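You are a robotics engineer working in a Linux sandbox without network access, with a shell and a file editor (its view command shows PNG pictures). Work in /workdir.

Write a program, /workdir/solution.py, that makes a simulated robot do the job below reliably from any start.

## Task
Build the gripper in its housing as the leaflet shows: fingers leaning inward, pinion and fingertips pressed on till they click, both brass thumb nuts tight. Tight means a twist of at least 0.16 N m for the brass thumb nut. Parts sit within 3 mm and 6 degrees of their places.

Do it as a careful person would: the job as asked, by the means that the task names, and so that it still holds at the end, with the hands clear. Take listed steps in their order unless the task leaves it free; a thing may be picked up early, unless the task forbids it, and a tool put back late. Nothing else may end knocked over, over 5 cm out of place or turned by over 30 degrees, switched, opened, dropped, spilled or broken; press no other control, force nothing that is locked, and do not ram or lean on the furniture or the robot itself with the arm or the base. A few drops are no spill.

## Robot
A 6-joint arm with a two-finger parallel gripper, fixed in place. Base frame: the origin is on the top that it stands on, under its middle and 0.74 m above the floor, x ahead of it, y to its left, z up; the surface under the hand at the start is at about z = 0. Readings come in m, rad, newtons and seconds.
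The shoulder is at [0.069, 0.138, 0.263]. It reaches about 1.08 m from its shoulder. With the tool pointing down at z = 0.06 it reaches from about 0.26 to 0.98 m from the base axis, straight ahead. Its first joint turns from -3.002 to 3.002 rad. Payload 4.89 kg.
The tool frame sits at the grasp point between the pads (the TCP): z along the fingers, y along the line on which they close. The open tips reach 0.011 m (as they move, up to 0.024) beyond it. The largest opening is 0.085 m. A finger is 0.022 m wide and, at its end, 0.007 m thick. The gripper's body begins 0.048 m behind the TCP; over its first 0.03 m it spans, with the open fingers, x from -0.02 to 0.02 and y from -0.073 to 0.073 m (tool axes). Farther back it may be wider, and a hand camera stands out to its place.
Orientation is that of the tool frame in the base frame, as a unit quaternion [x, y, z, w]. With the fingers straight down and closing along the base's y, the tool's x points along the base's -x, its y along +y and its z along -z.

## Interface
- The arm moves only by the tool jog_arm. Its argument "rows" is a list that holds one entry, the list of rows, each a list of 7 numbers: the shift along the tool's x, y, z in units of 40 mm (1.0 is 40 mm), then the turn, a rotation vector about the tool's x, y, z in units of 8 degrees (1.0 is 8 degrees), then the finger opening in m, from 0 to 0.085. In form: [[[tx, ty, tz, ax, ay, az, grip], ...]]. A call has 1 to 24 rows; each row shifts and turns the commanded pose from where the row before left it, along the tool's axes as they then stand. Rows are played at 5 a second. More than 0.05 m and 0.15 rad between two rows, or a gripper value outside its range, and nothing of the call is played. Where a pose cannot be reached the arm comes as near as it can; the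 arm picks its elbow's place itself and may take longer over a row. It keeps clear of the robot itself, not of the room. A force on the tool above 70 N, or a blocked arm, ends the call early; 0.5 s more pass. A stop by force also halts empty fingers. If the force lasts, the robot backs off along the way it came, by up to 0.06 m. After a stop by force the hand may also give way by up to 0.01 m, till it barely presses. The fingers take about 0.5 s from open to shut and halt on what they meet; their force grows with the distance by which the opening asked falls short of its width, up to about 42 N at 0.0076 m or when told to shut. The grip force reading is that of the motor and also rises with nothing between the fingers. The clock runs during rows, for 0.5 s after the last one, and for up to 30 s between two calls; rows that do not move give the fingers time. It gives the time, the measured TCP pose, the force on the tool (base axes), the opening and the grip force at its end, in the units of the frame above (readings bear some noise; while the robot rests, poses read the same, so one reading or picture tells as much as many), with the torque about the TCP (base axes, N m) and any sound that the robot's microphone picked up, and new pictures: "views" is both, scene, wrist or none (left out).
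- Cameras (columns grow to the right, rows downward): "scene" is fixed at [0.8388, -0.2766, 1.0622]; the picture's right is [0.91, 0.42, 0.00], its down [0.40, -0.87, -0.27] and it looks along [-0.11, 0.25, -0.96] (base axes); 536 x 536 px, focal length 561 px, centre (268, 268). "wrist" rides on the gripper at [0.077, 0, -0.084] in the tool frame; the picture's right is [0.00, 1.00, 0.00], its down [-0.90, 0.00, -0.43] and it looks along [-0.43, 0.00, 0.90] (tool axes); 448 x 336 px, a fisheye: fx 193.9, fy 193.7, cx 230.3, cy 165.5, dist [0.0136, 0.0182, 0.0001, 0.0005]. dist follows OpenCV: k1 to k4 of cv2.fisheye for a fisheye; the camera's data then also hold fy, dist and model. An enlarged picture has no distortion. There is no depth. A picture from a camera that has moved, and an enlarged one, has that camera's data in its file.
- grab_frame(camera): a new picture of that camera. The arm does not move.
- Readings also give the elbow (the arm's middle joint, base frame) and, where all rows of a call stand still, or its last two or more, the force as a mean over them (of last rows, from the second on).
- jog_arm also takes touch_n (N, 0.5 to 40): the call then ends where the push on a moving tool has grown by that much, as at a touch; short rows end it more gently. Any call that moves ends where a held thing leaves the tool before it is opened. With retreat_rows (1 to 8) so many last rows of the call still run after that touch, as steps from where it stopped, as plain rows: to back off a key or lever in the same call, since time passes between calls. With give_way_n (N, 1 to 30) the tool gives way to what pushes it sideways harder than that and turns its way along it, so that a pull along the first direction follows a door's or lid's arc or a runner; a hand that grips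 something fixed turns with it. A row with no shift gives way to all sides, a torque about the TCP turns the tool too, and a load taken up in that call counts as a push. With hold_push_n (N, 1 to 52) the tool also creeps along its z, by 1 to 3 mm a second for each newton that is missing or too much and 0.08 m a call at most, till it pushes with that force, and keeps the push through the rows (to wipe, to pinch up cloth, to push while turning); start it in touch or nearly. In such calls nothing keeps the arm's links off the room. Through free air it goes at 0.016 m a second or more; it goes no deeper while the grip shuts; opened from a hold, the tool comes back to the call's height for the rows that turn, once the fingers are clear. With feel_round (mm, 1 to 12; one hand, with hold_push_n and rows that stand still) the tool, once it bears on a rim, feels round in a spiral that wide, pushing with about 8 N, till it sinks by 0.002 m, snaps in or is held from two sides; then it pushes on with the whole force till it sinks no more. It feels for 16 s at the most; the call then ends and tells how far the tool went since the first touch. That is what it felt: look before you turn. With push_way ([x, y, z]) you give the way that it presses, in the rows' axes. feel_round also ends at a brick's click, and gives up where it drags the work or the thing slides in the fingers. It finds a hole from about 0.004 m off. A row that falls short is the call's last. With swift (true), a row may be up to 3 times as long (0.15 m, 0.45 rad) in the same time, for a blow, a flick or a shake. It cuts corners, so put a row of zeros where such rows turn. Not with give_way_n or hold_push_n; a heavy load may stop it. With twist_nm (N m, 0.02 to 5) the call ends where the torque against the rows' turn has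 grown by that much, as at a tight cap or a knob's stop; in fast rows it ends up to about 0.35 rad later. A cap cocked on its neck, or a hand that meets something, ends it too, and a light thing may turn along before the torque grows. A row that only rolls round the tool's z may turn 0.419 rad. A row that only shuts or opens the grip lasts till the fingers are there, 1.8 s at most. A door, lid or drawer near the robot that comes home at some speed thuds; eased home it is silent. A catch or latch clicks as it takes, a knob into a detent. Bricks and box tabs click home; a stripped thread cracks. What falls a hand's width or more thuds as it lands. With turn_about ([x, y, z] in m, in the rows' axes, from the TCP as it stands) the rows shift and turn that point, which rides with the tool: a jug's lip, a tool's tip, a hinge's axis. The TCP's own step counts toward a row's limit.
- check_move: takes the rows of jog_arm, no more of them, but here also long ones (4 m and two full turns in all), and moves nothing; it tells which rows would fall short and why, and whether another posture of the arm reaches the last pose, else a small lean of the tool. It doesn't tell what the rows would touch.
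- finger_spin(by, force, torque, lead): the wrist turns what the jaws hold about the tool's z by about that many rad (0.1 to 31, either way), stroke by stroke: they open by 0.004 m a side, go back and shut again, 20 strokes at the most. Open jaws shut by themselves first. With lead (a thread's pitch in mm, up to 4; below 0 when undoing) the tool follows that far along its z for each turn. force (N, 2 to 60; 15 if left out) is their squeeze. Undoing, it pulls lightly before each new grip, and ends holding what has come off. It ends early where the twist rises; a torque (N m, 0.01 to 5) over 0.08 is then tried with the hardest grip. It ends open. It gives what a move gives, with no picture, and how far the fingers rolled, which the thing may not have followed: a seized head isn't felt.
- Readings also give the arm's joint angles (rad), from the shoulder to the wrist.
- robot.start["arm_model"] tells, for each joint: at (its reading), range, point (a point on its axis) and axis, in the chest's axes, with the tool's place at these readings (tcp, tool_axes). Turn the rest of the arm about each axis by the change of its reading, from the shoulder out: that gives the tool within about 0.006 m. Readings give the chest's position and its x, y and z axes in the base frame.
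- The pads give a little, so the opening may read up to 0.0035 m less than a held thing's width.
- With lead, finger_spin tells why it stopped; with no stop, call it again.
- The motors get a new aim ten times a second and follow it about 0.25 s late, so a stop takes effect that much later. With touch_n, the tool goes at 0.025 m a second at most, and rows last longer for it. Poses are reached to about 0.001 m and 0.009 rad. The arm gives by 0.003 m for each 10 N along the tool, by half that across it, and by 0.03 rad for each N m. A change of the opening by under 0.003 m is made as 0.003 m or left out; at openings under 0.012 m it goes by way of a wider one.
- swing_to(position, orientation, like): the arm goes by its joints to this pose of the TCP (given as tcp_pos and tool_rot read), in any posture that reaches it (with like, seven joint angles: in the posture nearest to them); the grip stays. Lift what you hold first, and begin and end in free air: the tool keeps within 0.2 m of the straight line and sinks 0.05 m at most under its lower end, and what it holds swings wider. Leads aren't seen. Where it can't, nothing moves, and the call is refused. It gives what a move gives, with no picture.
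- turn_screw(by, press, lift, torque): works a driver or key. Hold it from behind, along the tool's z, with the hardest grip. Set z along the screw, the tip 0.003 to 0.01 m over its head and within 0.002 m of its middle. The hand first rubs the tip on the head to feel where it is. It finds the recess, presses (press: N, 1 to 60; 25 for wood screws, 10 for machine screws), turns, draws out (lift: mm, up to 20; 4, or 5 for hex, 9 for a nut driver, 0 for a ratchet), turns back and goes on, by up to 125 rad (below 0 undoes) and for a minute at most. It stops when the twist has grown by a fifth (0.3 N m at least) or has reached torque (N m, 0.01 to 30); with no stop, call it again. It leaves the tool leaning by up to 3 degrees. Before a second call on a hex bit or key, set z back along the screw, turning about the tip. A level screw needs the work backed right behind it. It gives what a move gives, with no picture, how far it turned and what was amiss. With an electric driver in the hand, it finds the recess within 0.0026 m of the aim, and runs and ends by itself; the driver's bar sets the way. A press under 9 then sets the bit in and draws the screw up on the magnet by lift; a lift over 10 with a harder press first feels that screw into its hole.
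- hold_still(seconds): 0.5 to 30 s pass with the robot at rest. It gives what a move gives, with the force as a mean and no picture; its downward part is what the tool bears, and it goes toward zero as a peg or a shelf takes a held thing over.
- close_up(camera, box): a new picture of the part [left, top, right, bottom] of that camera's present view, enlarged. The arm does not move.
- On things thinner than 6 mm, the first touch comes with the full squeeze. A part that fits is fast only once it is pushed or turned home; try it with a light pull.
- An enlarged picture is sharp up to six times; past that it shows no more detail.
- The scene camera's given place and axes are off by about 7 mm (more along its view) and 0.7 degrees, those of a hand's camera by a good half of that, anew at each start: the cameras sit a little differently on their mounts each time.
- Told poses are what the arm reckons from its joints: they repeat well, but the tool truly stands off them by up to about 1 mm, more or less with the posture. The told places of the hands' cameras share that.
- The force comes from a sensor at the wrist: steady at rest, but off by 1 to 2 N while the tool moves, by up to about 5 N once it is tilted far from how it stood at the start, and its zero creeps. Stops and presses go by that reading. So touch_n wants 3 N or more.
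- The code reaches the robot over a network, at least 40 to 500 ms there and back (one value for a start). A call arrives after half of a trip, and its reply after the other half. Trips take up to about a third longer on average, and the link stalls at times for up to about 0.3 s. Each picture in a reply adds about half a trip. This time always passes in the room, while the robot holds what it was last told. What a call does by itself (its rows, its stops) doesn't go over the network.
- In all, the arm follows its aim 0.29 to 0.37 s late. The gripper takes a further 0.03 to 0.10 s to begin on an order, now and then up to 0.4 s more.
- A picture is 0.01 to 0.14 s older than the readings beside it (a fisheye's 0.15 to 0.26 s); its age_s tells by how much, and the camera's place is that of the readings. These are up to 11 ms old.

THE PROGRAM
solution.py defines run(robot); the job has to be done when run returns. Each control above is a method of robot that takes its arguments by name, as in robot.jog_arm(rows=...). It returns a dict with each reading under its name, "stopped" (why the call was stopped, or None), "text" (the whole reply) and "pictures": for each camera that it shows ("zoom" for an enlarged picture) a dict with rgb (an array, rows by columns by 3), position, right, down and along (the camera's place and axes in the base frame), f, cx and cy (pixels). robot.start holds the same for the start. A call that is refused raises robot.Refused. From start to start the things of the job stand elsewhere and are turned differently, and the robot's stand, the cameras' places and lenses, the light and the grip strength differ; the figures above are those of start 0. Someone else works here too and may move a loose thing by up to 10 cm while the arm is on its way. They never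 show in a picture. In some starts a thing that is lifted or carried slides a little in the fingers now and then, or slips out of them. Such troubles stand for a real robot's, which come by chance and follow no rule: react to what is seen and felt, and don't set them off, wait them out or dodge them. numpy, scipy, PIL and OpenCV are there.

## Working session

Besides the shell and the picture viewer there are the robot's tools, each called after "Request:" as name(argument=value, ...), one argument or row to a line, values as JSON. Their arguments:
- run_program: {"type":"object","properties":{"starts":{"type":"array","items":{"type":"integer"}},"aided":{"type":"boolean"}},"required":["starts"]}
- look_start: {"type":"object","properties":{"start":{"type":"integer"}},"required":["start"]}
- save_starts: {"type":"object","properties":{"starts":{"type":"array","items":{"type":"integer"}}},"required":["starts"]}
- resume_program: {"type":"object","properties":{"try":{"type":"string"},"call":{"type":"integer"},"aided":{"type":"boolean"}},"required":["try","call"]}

Start 0 reads:
time_s: 0.0
tcp_pos: [0.4342, 0.1103, 0.3712]
tool_rot: [0.0, 1.0, 0.0, 0.0]
force: [0.0, 0.0, 0.0]
torque: [0.0, 0.0, 0.0]
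finger_gap: 0.0851
grasp_force: 0.1
joint angles: [-0.065, -0.29, 0.0, 2.007, 1.717, 1.571, -0.065]
elbow: [-0.061, 0.015, 0.6699]
chest position: [0.0003, 0.0001, 0.2628]
chest axes: [[1.0, 0.0, 0.0], [0.0, 1.0, 0.0], [0.0, 0.0, 1.0]]
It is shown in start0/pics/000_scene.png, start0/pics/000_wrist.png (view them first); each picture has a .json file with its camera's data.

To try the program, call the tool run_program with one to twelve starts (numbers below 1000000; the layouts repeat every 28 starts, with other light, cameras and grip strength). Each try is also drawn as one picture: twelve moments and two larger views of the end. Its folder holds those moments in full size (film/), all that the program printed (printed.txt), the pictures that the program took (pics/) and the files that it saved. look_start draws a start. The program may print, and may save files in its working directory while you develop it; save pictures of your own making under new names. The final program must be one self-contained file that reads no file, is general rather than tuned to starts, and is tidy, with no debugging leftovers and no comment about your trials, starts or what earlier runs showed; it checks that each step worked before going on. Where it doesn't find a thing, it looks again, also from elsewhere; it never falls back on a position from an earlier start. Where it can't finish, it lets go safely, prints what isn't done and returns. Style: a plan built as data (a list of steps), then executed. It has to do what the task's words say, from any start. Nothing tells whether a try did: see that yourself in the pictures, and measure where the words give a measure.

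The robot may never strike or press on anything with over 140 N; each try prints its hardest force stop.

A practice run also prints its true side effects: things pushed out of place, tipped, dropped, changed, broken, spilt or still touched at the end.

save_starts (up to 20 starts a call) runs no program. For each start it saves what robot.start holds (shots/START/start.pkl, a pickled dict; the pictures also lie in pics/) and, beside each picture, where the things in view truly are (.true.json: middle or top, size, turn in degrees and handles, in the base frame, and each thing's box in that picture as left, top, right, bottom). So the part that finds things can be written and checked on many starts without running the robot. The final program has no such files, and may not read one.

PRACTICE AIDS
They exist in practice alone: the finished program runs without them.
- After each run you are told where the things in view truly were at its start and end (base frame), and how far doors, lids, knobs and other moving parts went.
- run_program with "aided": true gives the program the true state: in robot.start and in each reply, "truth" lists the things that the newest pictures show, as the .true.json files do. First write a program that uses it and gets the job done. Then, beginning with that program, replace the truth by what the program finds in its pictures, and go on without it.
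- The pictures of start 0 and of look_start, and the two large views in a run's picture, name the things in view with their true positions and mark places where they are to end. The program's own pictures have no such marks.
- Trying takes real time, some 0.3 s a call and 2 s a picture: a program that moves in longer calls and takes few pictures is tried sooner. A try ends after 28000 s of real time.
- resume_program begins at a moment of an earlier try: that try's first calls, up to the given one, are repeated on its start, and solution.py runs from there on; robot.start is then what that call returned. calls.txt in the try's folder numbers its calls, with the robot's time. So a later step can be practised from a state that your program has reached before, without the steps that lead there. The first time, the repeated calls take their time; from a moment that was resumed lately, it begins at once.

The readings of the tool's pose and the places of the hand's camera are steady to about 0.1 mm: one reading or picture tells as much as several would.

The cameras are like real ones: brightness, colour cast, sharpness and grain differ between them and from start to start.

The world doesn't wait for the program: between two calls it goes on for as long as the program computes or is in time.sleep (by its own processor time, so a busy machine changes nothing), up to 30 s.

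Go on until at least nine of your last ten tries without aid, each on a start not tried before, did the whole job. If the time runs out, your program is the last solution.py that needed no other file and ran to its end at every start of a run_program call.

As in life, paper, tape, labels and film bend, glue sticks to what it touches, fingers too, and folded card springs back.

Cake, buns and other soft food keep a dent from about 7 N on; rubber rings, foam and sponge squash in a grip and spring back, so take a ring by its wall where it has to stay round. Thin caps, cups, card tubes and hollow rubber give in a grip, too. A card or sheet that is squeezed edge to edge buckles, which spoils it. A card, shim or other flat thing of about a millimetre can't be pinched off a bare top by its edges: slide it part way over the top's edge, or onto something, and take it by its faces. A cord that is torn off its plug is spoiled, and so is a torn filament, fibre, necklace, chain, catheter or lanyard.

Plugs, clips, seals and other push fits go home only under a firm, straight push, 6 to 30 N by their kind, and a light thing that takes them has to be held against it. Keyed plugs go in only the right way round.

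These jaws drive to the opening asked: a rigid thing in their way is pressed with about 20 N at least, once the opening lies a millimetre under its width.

```bash
cd /workdir; ls -laR . | head -50; cat start0/pics/*.json; nproc; free -g; python3 -V; pip list 2>/dev/null
```

```text
.:
total 16
drwxr-xr-x  4 agent agent 4096 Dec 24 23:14 .
drwxr-xr-x 22 root  root  4096 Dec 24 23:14 ..
drwxr-xr-x  2 agent agent 4096 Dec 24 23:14 pics
drwxr-xr-x  3 agent agent 4096 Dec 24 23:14 start0

./pics:
total 8
drwxr-xr-x 2 agent agent 4096 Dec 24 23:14 .
drwxr-xr-x 4 agent agent 4096 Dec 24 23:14 ..

./start0:
total 12
drwxr-xr-x 3 agent agent 4096 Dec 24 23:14 .
drwxr-xr-x 4 agent agent 4096 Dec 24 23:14 ..
drwxr-xr-x 2 agent agent 4096 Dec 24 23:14 pics

./start0/pics:
total 632
drwxr-xr-x 2 agent agent   4096 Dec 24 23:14 .
drwxr-xr-x 3 agent agent   4096 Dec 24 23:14 ..
-rw-r--r-- 1 agent agent    197 Jan  1  1970 000_scene.json
-rw-r--r-- 1 agent agent 423884 Jan  1  1970 000_scene.png
-rw-r--r-- 1 agent agent    268 Jan  1  1970 000_wrist.json
-rw-r--r-- 1 agent agent 201370 Jan  1  1970 000_wrist.png
{"position": [0.8388, -0.2766, 1.0622], "right": [0.9082, 0.4186, 0.0], "down": [0.4026, -0.8734, -0.274], "along": [-0.1147, 0.2489, -0.9617], "f": 561.2, "cx": 268.0, "cy": 268.0, "age_s": 0.025}{"position": [0.3575, 0.1108, 0.4563], "right": [0.0009, 1.0, 0.0011], "down": [0.903, -0.0013, 0.4296], "along": [0.4296, 0.0006, -0.903], "f": 193.9, "cx": 230.3, "cy": 165.5, "fy": 193.7, "dist": [0.0136, 0.0182, 0.0001, 0.0005], "model": "fisheye", "age_s": 0.176}2
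               total        used        free      shared  buff/cache   available
Mem:               3           0           3           0           0           3
Swap:              0           0           0
Python 3.13.15
```

View /workdir/start0/pics/000_scene.png

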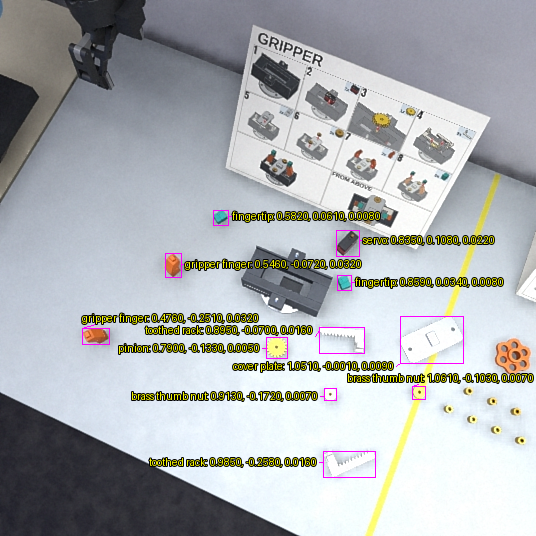

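View /workdir/start0/pics/000_wrist.png

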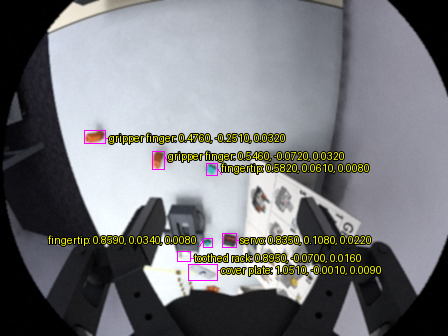

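Request:
save_starts(
  starts=[0,1,2,3,4,5,6,7,8,9,10,11,12,13],
)

```text
shots/0: start.pkl, pics/000_scene.true.json, pics/000_wrist.true.json
shots/1: start.pkl, pics/000_scene.true.json, pics/000_wrist.true.json
shots/2: start.pkl, pics/000_scene.true.json, pics/000_wrist.true.json
shots/3: start.pkl, pics/000_scene.true.json, pics/000_wrist.true.json
shots/4: start.pkl, pics/000_scene.true.json, pics/000_wrist.true.json
shots/5: start.pkl, pics/000_scene.true.json, pics/000_wrist.true.json
shots/6: start.pkl, pics/000_scene.true.json, pics/000_wrist.true.json
shots/7: start.pkl, pics/000_scene.true.json, pics/000_wrist.true.json
shots/8: start.pkl, pics/000_scene.true.json, pics/000_wrist.true.json
shots/9: start.pkl, pics/000_scene.true.json, pics/000_wrist.true.json
shots/10: start.pkl, pics/000_scene.true.json, pics/000_wrist.true.json
shots/11: start.pkl, pics/000_scene.true.json, pics/000_wrist.true.json
shots/12: start.pkl, pics/000_scene.true.json, pics/000_wrist.true.json
shots/13: start.pkl, pics/000_scene.true.json, pics/000_wrist.true.json
```

```bash
cd /workdir; cat shots/0/pics/000_scene.true.json; echo; python3 -c "
import pickle
s=pickle.load(open('shots/0/start.pkl','rb'))
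for k,v in s.items():
    if k=='pictures':
        for c,p in v.items(): print(c,{a:(b if a!='rgb' else b.shape) for a,b in p.items()})
    else: print(k,':',v)
"
python3 -c "
from PIL import Image
W=Image.new('RGB',(536*4,536*2))
for i in range(8):
    W.paste(Image.open(f'shots/{i}/pics/000_scene.png'),(536*(i%4),536*(i//4)))
W.save('pics/m1.png')
"
```

```text
{"time_s": 0.0, "things": [{"name": "servo", "centre": [0.835, 0.108, 0.022], "size": [0.04, 0.02, 0.044], "yaw": -110.0, "tilt": 0, "foot_top_z": [0.0, 0.044], "box": [336, 230, 359, 256]}, {"name": "toothed rack", "centre": [0.985, -0.258, 0.016], "size": [0.083, 0.041, 0.032], "yaw": 47.0, "tilt": 0, "foot_top_z": [0.0, 0.032], "box": [323, 451, 375, 477]}, {"name": "gripper finger", "centre": [0.546, -0.072, 0.032], "size": [0.028, 0.019, 0.064], "yaw": 69.0, "tilt": 0, "foot_top_z": [0.0, 0.064], "box": [165, 253, 181, 277]}, {"name": "toothed rack", "centre": [0.895, -0.07, 0.016], "size": [0.083, 0.041, 0.032], "yaw": -162.0, "tilt": 0, "foot_top_z": [0.0, 0.032], "box": [319, 327, 364, 353]}, {"name": "gripper finger", "centre": [0.476, -0.251, 0.032], "size": [0.028, 0.019, 0.064], "yaw": -125.0, "tilt": 0, "foot_top_z": [0.0, 0.064], "box": [82, 328, 109, 344]}, {"name": "cover plate", "centre": [1.051, -0.001, 0.009], "size": [0.052, 0.114, 0.017], "yaw": -42.0, "tilt": 0, "foot_top_z": [0.0, 0.017], "box": [400, 316, 463, 363]}, {"name": "pinion", "centre": [0.79, -0.133, 0.005], "size": [0.039, 0.04, 0.009], "yaw": -107.0, "tilt": 0, "foot_top_z": [0.0, 0.009], "box": [266, 337, 287, 358]}, {"name": "fingertip", "centre": [0.582, 0.061, 0.008], "size": [0.016, 0.019, 0.023], "yaw": 58.0, "tilt": 90, "foot_top_z": [0.0, 0.016], "box": [213, 210, 228, 225]}, {"name": "fingertip", "centre": [0.859, 0.034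, 0.008], "size": [0.016, 0.019, 0.023], "yaw": 134.0, "tilt": 90, "foot_top_z": [0.0, 0.016], "box": [337, 275, 351, 290]}, {"name": "brass thumb nut", "centre": [0.913, -0.172, 0.007], "size": [0.022, 0.022, 0.013], "yaw": 144.0, "tilt": 0, "foot_top_z": [0.0, 0.013], "box": [324, 388, 336, 400]}, {"name": "brass thumb nut", "centre": [1.061, -0.103, 0.007], "size": [0.022, 0.022, 0.013], "yaw": 143.0, "tilt": 0, "foot_top_z": [0.0, 0.013], "box": [412, 386, 425, 399]}]}
stopped : None
text : time_s: 0.0
tcp_pos: [0.4342, 0.1103, 0.3712]
tool_rot: [0.0, 1.0, 0.0, 0.0]
force: [0.0, 0.0, 0.0]
torque: [0.0, 0.0, 0.0]
finger_gap: 0.0851
grasp_force: 0.1
joint angles: [-0.065, -0.29, 0.0, 2.007, 1.717, 1.571, -0.065]
elbow: [-0.061, 0.015, 0.6699]
chest position: [0.0003, 0.0001, 0.2628]
chest axes: [[1.0, 0.0, 0.0], [0.0, 1.0, 0.0], [0.0, 0.0, 1.0]]
time_s : 0.0
tcp_pos : [0.4342, 0.1103, 0.3712]
tool_rot : [0.0, 1.0, 0.0, 0.0]
force : [0.0, 0.0, 0.0]
torque : [0.0, 0.0, 0.0]
finger_gap : 0.0851
grasp_force : 0.1
joint angles : [-0.065, -0.29, 0.0, 2.007, 1.717, 1.571, -0.065]
elbow : [-0.061, 0.015, 0.6699]
chest position : [0.0003, 0.0001, 0.2628]
chest axes : [[1.0, 0.0, 0.0], [0.0, 1.0, 0.0], [0.0, 0.0, 1.0]]
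scene {'position': array([ 0.8388, -0.2766,  1.0622]), 'right': array([0.9082, 0.4186, 0.    ]), 'down': array([ 0.4026, -0.8734, -0.274 ]), 'along': array([-0.1147,  0.2489, -0.9617]), 'f': 561.2, 'cx': 268.0, 'cy': 268.0, 'age_s': 0.025, 'rgb': (536, 536, 3)}
wrist {'position': array([0.3575, 0.1108, 0.4563]), 'right': array([9.0e-04, 1.0e+00, 1.1e-03]), 'down': array([ 0.903 , -0.0013,  0.4296]), 'along': array([ 4.296e-01,  6.000e-04, -9.030e-01]), 'f': 193.9, 'cx': 230.3, 'cy': 165.5, 'fy': 193.7, 'dist': array([0.0136, 0.0182, 0.0001, 0.0005]), 'model': 'fisheye', 'age_s': 0.176, 'rgb': (336, 448, 3)}
arm_model : {'at': [-0.06388, -0.2892, 0.0, 2.00626, 1.71723, 1.57097, -0.0637], 'range': [[-2.96706, 2.96706], [-1.65806, 1.95477], [0.0, 0.0], [0.03491, 2.86234], [-1.15192, 4.76475], [-2.96706, 2.96706], [-3.05433, 3.05433]], 'point': [[0.06, 0.0, 0.0], [0.0688, 0.1377, 0.0], [0.0688, 0.1377, 0.0], [-0.0605, 0.0147, 0.4074], [0.3265, -0.01, 0.3502], [0.3346, 0.1167, 0.3502], [0.4344, 0.1103, 0.2503]], 'axis': [[0.0, 0.0, 1.0], [0.0638, 0.998, 0.0], [0.0, 0.0, 0.0], [0.0638, 0.998, 0.0], [-0.0638, -0.998, 0.0], [-0.998, 0.0638, -0.0001], [0.0001, -0.0002, -1.0]], 'slides': [False, False, False, False, False, False, False], 'tcp': [0.4344, 0.1103, 0.1082], 'tool_axes': [[-1.0, 0.0002, -0.0001], [0.0002, 1.0, -0.0002], [0.0001, -0.0002, -1.0]]}
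```

View /workdir/pics/m1.png

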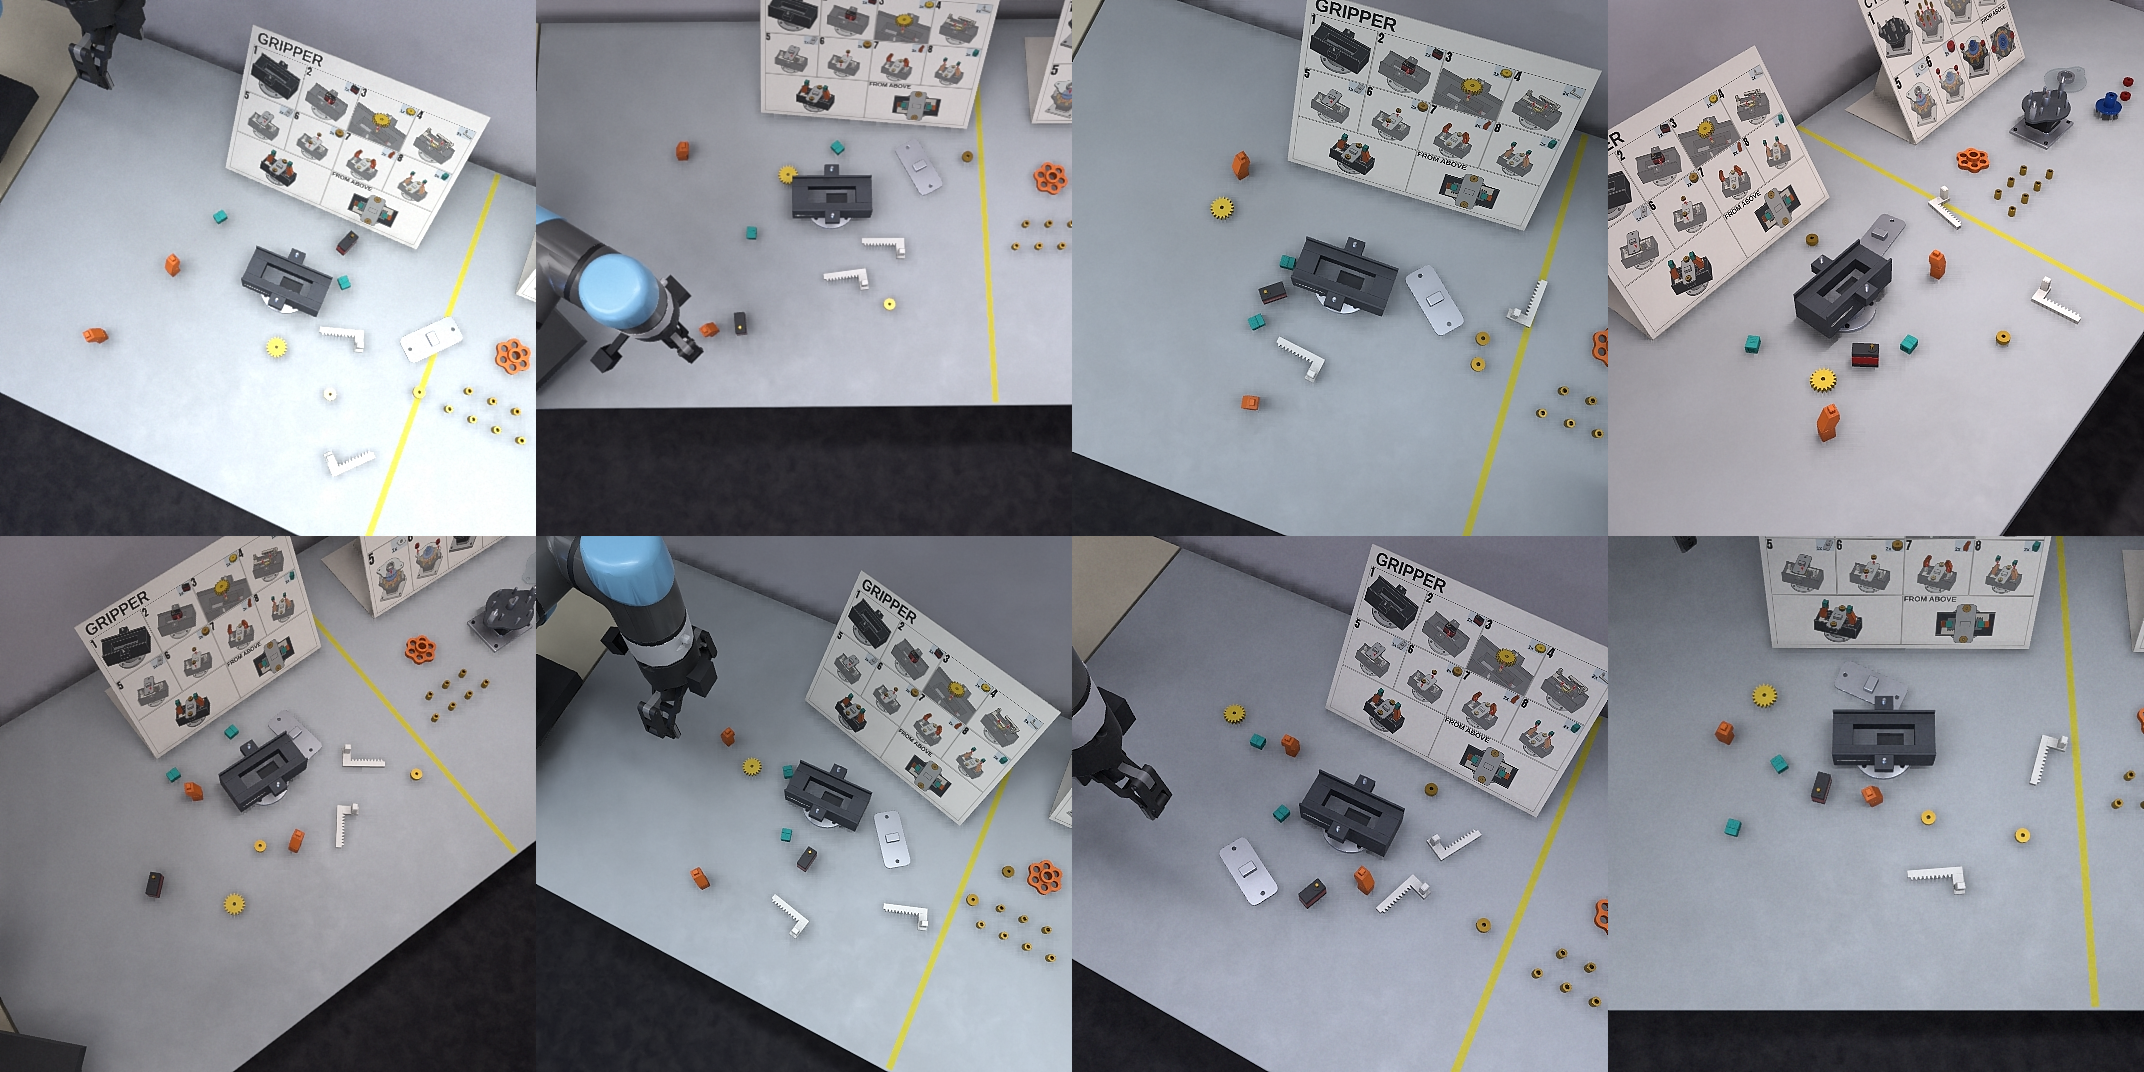

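Request:
save_starts(
  starts=[14,15,16,17,18,19,20,21,22,23,24,25,26,27],
)

```text
shots/14: start.pkl, pics/000_scene.true.json, pics/000_wrist.true.json
shots/15: start.pkl, pics/000_scene.true.json, pics/000_wrist.true.json
shots/16: start.pkl, pics/000_scene.true.json, pics/000_wrist.true.json
shots/17: start.pkl, pics/000_scene.true.json, pics/000_wrist.true.json
shots/18: start.pkl, pics/000_scene.true.json, pics/000_wrist.true.json
shots/19: start.pkl, pics/000_scene.true.json, pics/000_wrist.true.json
shots/20: start.pkl, pics/000_scene.true.json, pics/000_wrist.true.json
shots/21: start.pkl, pics/000_scene.true.json, pics/000_wrist.true.json
shots/22: start.pkl, pics/000_scene.true.json, pics/000_wrist.true.json
shots/23: start.pkl, pics/000_scene.true.json, pics/000_wrist.true.json
shots/24: start.pkl, pics/000_scene.true.json, pics/000_wrist.true.json
shots/25: start.pkl, pics/000_scene.true.json, pics/000_wrist.true.json
shots/26: start.pkl, pics/000_scene.true.json, pics/000_wrist.true.json
shots/27: start.pkl, pics/000_scene.true.json, pics/000_wrist.true.json
```

```bash
cd /workdir; cat > solution.py <<'EOF'
import numpy as np
from PIL import Image
def run(robot):
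    def z(name, box):
        r = robot.close_up(camera="scene", box=box)
        p = r["pictures"]["zoom"]
        print(name, p["rgb"].shape, {k: v for k, v in p.items() if k != "rgb"})
        print(r["text"])
    z("all", [220, 20, 495, 255])
    for i in range(4):
        x = 245 + 55*i; y = 40 + 20*i
        z(f"top{i}", [x-5, y-5, x+80, y+80])
    for i in range(4):
        x = 230 + 50*i; y = 85 + 20*i
        z(f"mid{i}", [x-5, y-5, x+80, y+80])
    z("b0", [235, 125, 320, 210])
    z("b1", [330, 165, 415, 250])
    z("housing", [235, 230, 340, 335])
EOF
```

```text
(no output)
```

Request:
run_program(
  starts=[0],
  aided=true,
)

```text
start 0: the program ran to its end; ended at 1 s after 12 calls; force stops 0; side effects: none; picture: runs/003_start0/film.png
truly, at the start (base frame, m): servo middle [0.835, 0.108, 0.022], turned -110.0 degrees; toothed rack middle [0.985, -0.258, 0.016], turned 47.0 degrees; gripper finger middle [0.546, -0.072, 0.032], turned 69.0 degrees; toothed rack middle [0.895, -0.07, 0.016], turned -162.0 degrees; gripper finger middle [0.476, -0.251, 0.032], turned -125.0 degrees; cover plate middle [1.051, -0.001, 0.009], turned -42.0 degrees; pinion middle [0.79, -0.133, 0.005], turned -107.0 degrees; fingertip middle [0.582, 0.061, 0.008], turned 58.0 degrees; fingertip middle [0.859, 0.034, 0.008], turned 134.0 degrees; brass thumb nut middle [0.913, -0.172, 0.007], turned 144.0 degrees; brass thumb nut middle [1.061, -0.103, 0.007], turned 143.0 degrees
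truly, at the end (base frame, m): servo middle [0.835, 0.108, 0.022], turned -110.0 degrees; toothed rack middle [0.985, -0.258, 0.016], turned 47.0 degrees; gripper finger middle [0.546, -0.072, 0.032], turned 69.0 degrees; toothed rack middle [0.895, -0.07, 0.016], turned -162.0 degrees; gripper finger middle [0.476, -0.251, 0.032], turned -125.0 degrees; cover plate middle [1.051, -0.001, 0.009], turned -42.0 degrees; pinion middle [0.79, -0.133, 0.005], turned -107.0 degrees; fingertip middle [0.582, 0.061, 0.008], turned 58.0 degrees; fingertip middle [0.859, 0.034, 0.008], turned 134.0 degrees; brass thumb nut middle [0.913, -0.172, 0.007], turned 144.0 degrees; brass thumb nut middle [1.061, -0.103, 0.007], turned 143.0 degrees
8.6, 'cx': -517.1, 'cy': 1217.0, 'age_s': 0.02}
6.31 times; it has an f, cx and cy of its own
top3 (536, 536, 3) {'position': array([ 0.8388, -0.2766,  1.0622]), 'right': array([0.9082, 0.4186, 0.    ]), 'down': array([ 0.4026, -0.8734, -0.274 ]), 'along': array([-0.1147,  0.2489, -0.9617]), 'f': 3538.6, 'cx': -863.9, 'cy': 1090.9, 'age_s': 0.044}
6.31 times; it has an f, cx and cy of its own
mid0 (536, 536, 3) {'position': array([ 0.8388, -0.2766,  1.0622]), 'right': array([0.9082, 0.4186, 0.    ]), 'down': array([ 0.4026, -0.8734, -0.274 ]), 'along': array([-0.1147,  0.2489, -0.9617]), 'f': 3538.6, 'cx': 271.2, 'cy': 1185.5, 'age_s': 0.043}
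6.31 times; it has an f, cx and cy of its own
mid1 (536, 536, 3) {'position': array([ 0.8388, -0.2766,  1.0622]), 'right': array([0.9082, 0.4186, 0.    ]), 'down': array([ 0.4026, -0.8734, -0.274 ]), 'along': array([-0.1147,  0.2489, -0.9617]), 'f': 3538.6, 'cx': -44.1, 'cy': 1059.4, 'age_s': 0.023}
6.31 times; it has an f, cx and cy of its own
mid2 (536, 536, 3) {'position': array([ 0.8388, -0.2766,  1.0622]), 'right': array([0.9082, 0.4186, 0.    ]), 'down': array([ 0.4026, -0.8734, -0.274 ]), 'along': array([-0.1147,  0.2489, -0.9617]), 'f': 3538.6, 'cx': -359.4, 'cy': 933.3, 'age_s': 0.046}
6.31 times; it has an f, cx and cy of its own
mid3 (536, 536, 3) {'position': array([ 0.8388, -0.2766,  1.0622]), 'right': array([0.9082, 0.4186, 0.    ]), 'down': array([ 0.4026, -0.8734, -0.274 ]), 'along': array([-0.1147,  0.2489, -0.9617]), 'f': 3538.6, 'cx': -674.7, 'cy': 807.2, 'age_s': 0.045}
6.31 times; it has an f, cx and cy of its own
b0 (536, 536, 3) {'position': array([ 0.8388, -0.2766,  1.0622]), 'right': array([0.9082, 0.4186, 0.    ]), 'down': array([ 0.4026, -0.8734, -0.274 ]), 'along': array([-0.1147,  0.2489, -0.9617]), 'f': 3538.6, 'cx': 208.1, 'cy': 901.7, 'age_s': 0.035}
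6.31 times; it has an f, cx and cy of its own
b1 (536, 536, 3) {'position': array([ 0.8388, -0.2766,  1.0622]), 'right': array([0.9082, 0.4186, 0.    ]), 'down': array([ 0.4026, -0.8734, -0.274 ]), 'along': array([-0.1147,  0.2489, -0.9617]), 'f': 3538.6, 'cx': -391.0, 'cy': 649.5, 'age_s': 0.025}
6.31 times; it has an f, cx and cy of its own
housing (536, 536, 3) {'position': array([ 0.8388, -0.2766,  1.0622]), 'right': array([0.9082, 0.4186, 0.    ]), 'down': array([ 0.4026, -0.8734, -0.274 ]), 'along': array([-0.1147,  0.2489, -0.9617]), 'f': 2864.6, 'cx': 168.5, 'cy': 194.0, 'age_s': 0.024}
5.10 times; it has an f, cx and cy of its own
```

```bash
cd /workdir; ls -R runs/003_start0 | head -60; cat runs/003_start0/calls.txt; cat > mont.py <<'EOF'
import sys
from PIL import Image
def mont(files, out, cols=3, scale=1.0):
    ims=[Image.open(f).convert('RGB') for f in files]
    ims=[i.resize((int(i.width*scale),int(i.height*scale)),Image.LANCZOS) for i in ims]
    w=max(i.width for i in ims);h=max(i.height for i in ims)
    rows=(len(ims)+cols-1)//cols
    W=Image.new('RGB',(w*cols,h*rows))
    for k,i in enumerate(ims): W.paste(i,(w*(k%cols),h*(k//cols)))
    W.save(out)
if __name__=='__main__':
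    mont(sys.argv[4:],sys.argv[1],int(sys.argv[2]),float(sys.argv[3]))
EOF
python3 mont.py pics/m2.png 4 1 $(ls runs/003_start0/pics/*zoom*.png)
```

```text
runs/003_start0:
calls.txt
film
film.png
pics
printed.txt
solution.py

runs/003_start0/film:
00_0s.png
01_0s.png
02_0s.png
03_0s.png
04_0s.png
05_0s.png
06_1s.png
07_1s.png
08_1s.png
09_1s.png
10_1s.png
11_1s.png

runs/003_start0/pics:
000_scene.json
000_scene.png
000_wrist.json
000_wrist.png
001_zoom.json
001_zoom.png
002_zoom.json
002_zoom.png
003_zoom.json
003_zoom.png
004_zoom.json
004_zoom.png
005_zoom.json
005_zoom.png
006_zoom.json
006_zoom.png
007_zoom.json
007_zoom.png
008_zoom.json
008_zoom.png
009_zoom.json
009_zoom.png
010_zoom.json
010_zoom.png
011_zoom.json
011_zoom.png
012_zoom.json
012_zoom.png
1 0.1 s close_up
2 0.1 s close_up
3 0.2 s close_up
4 0.3 s close_up
5 0.4 s close_up
6 0.5 s close_up
7 0.6 s close_up
8 0.7 s close_up
9 0.8 s close_up
10 0.9 s close_up
11 1.0 s close_up
12 1.1 s close_up
```

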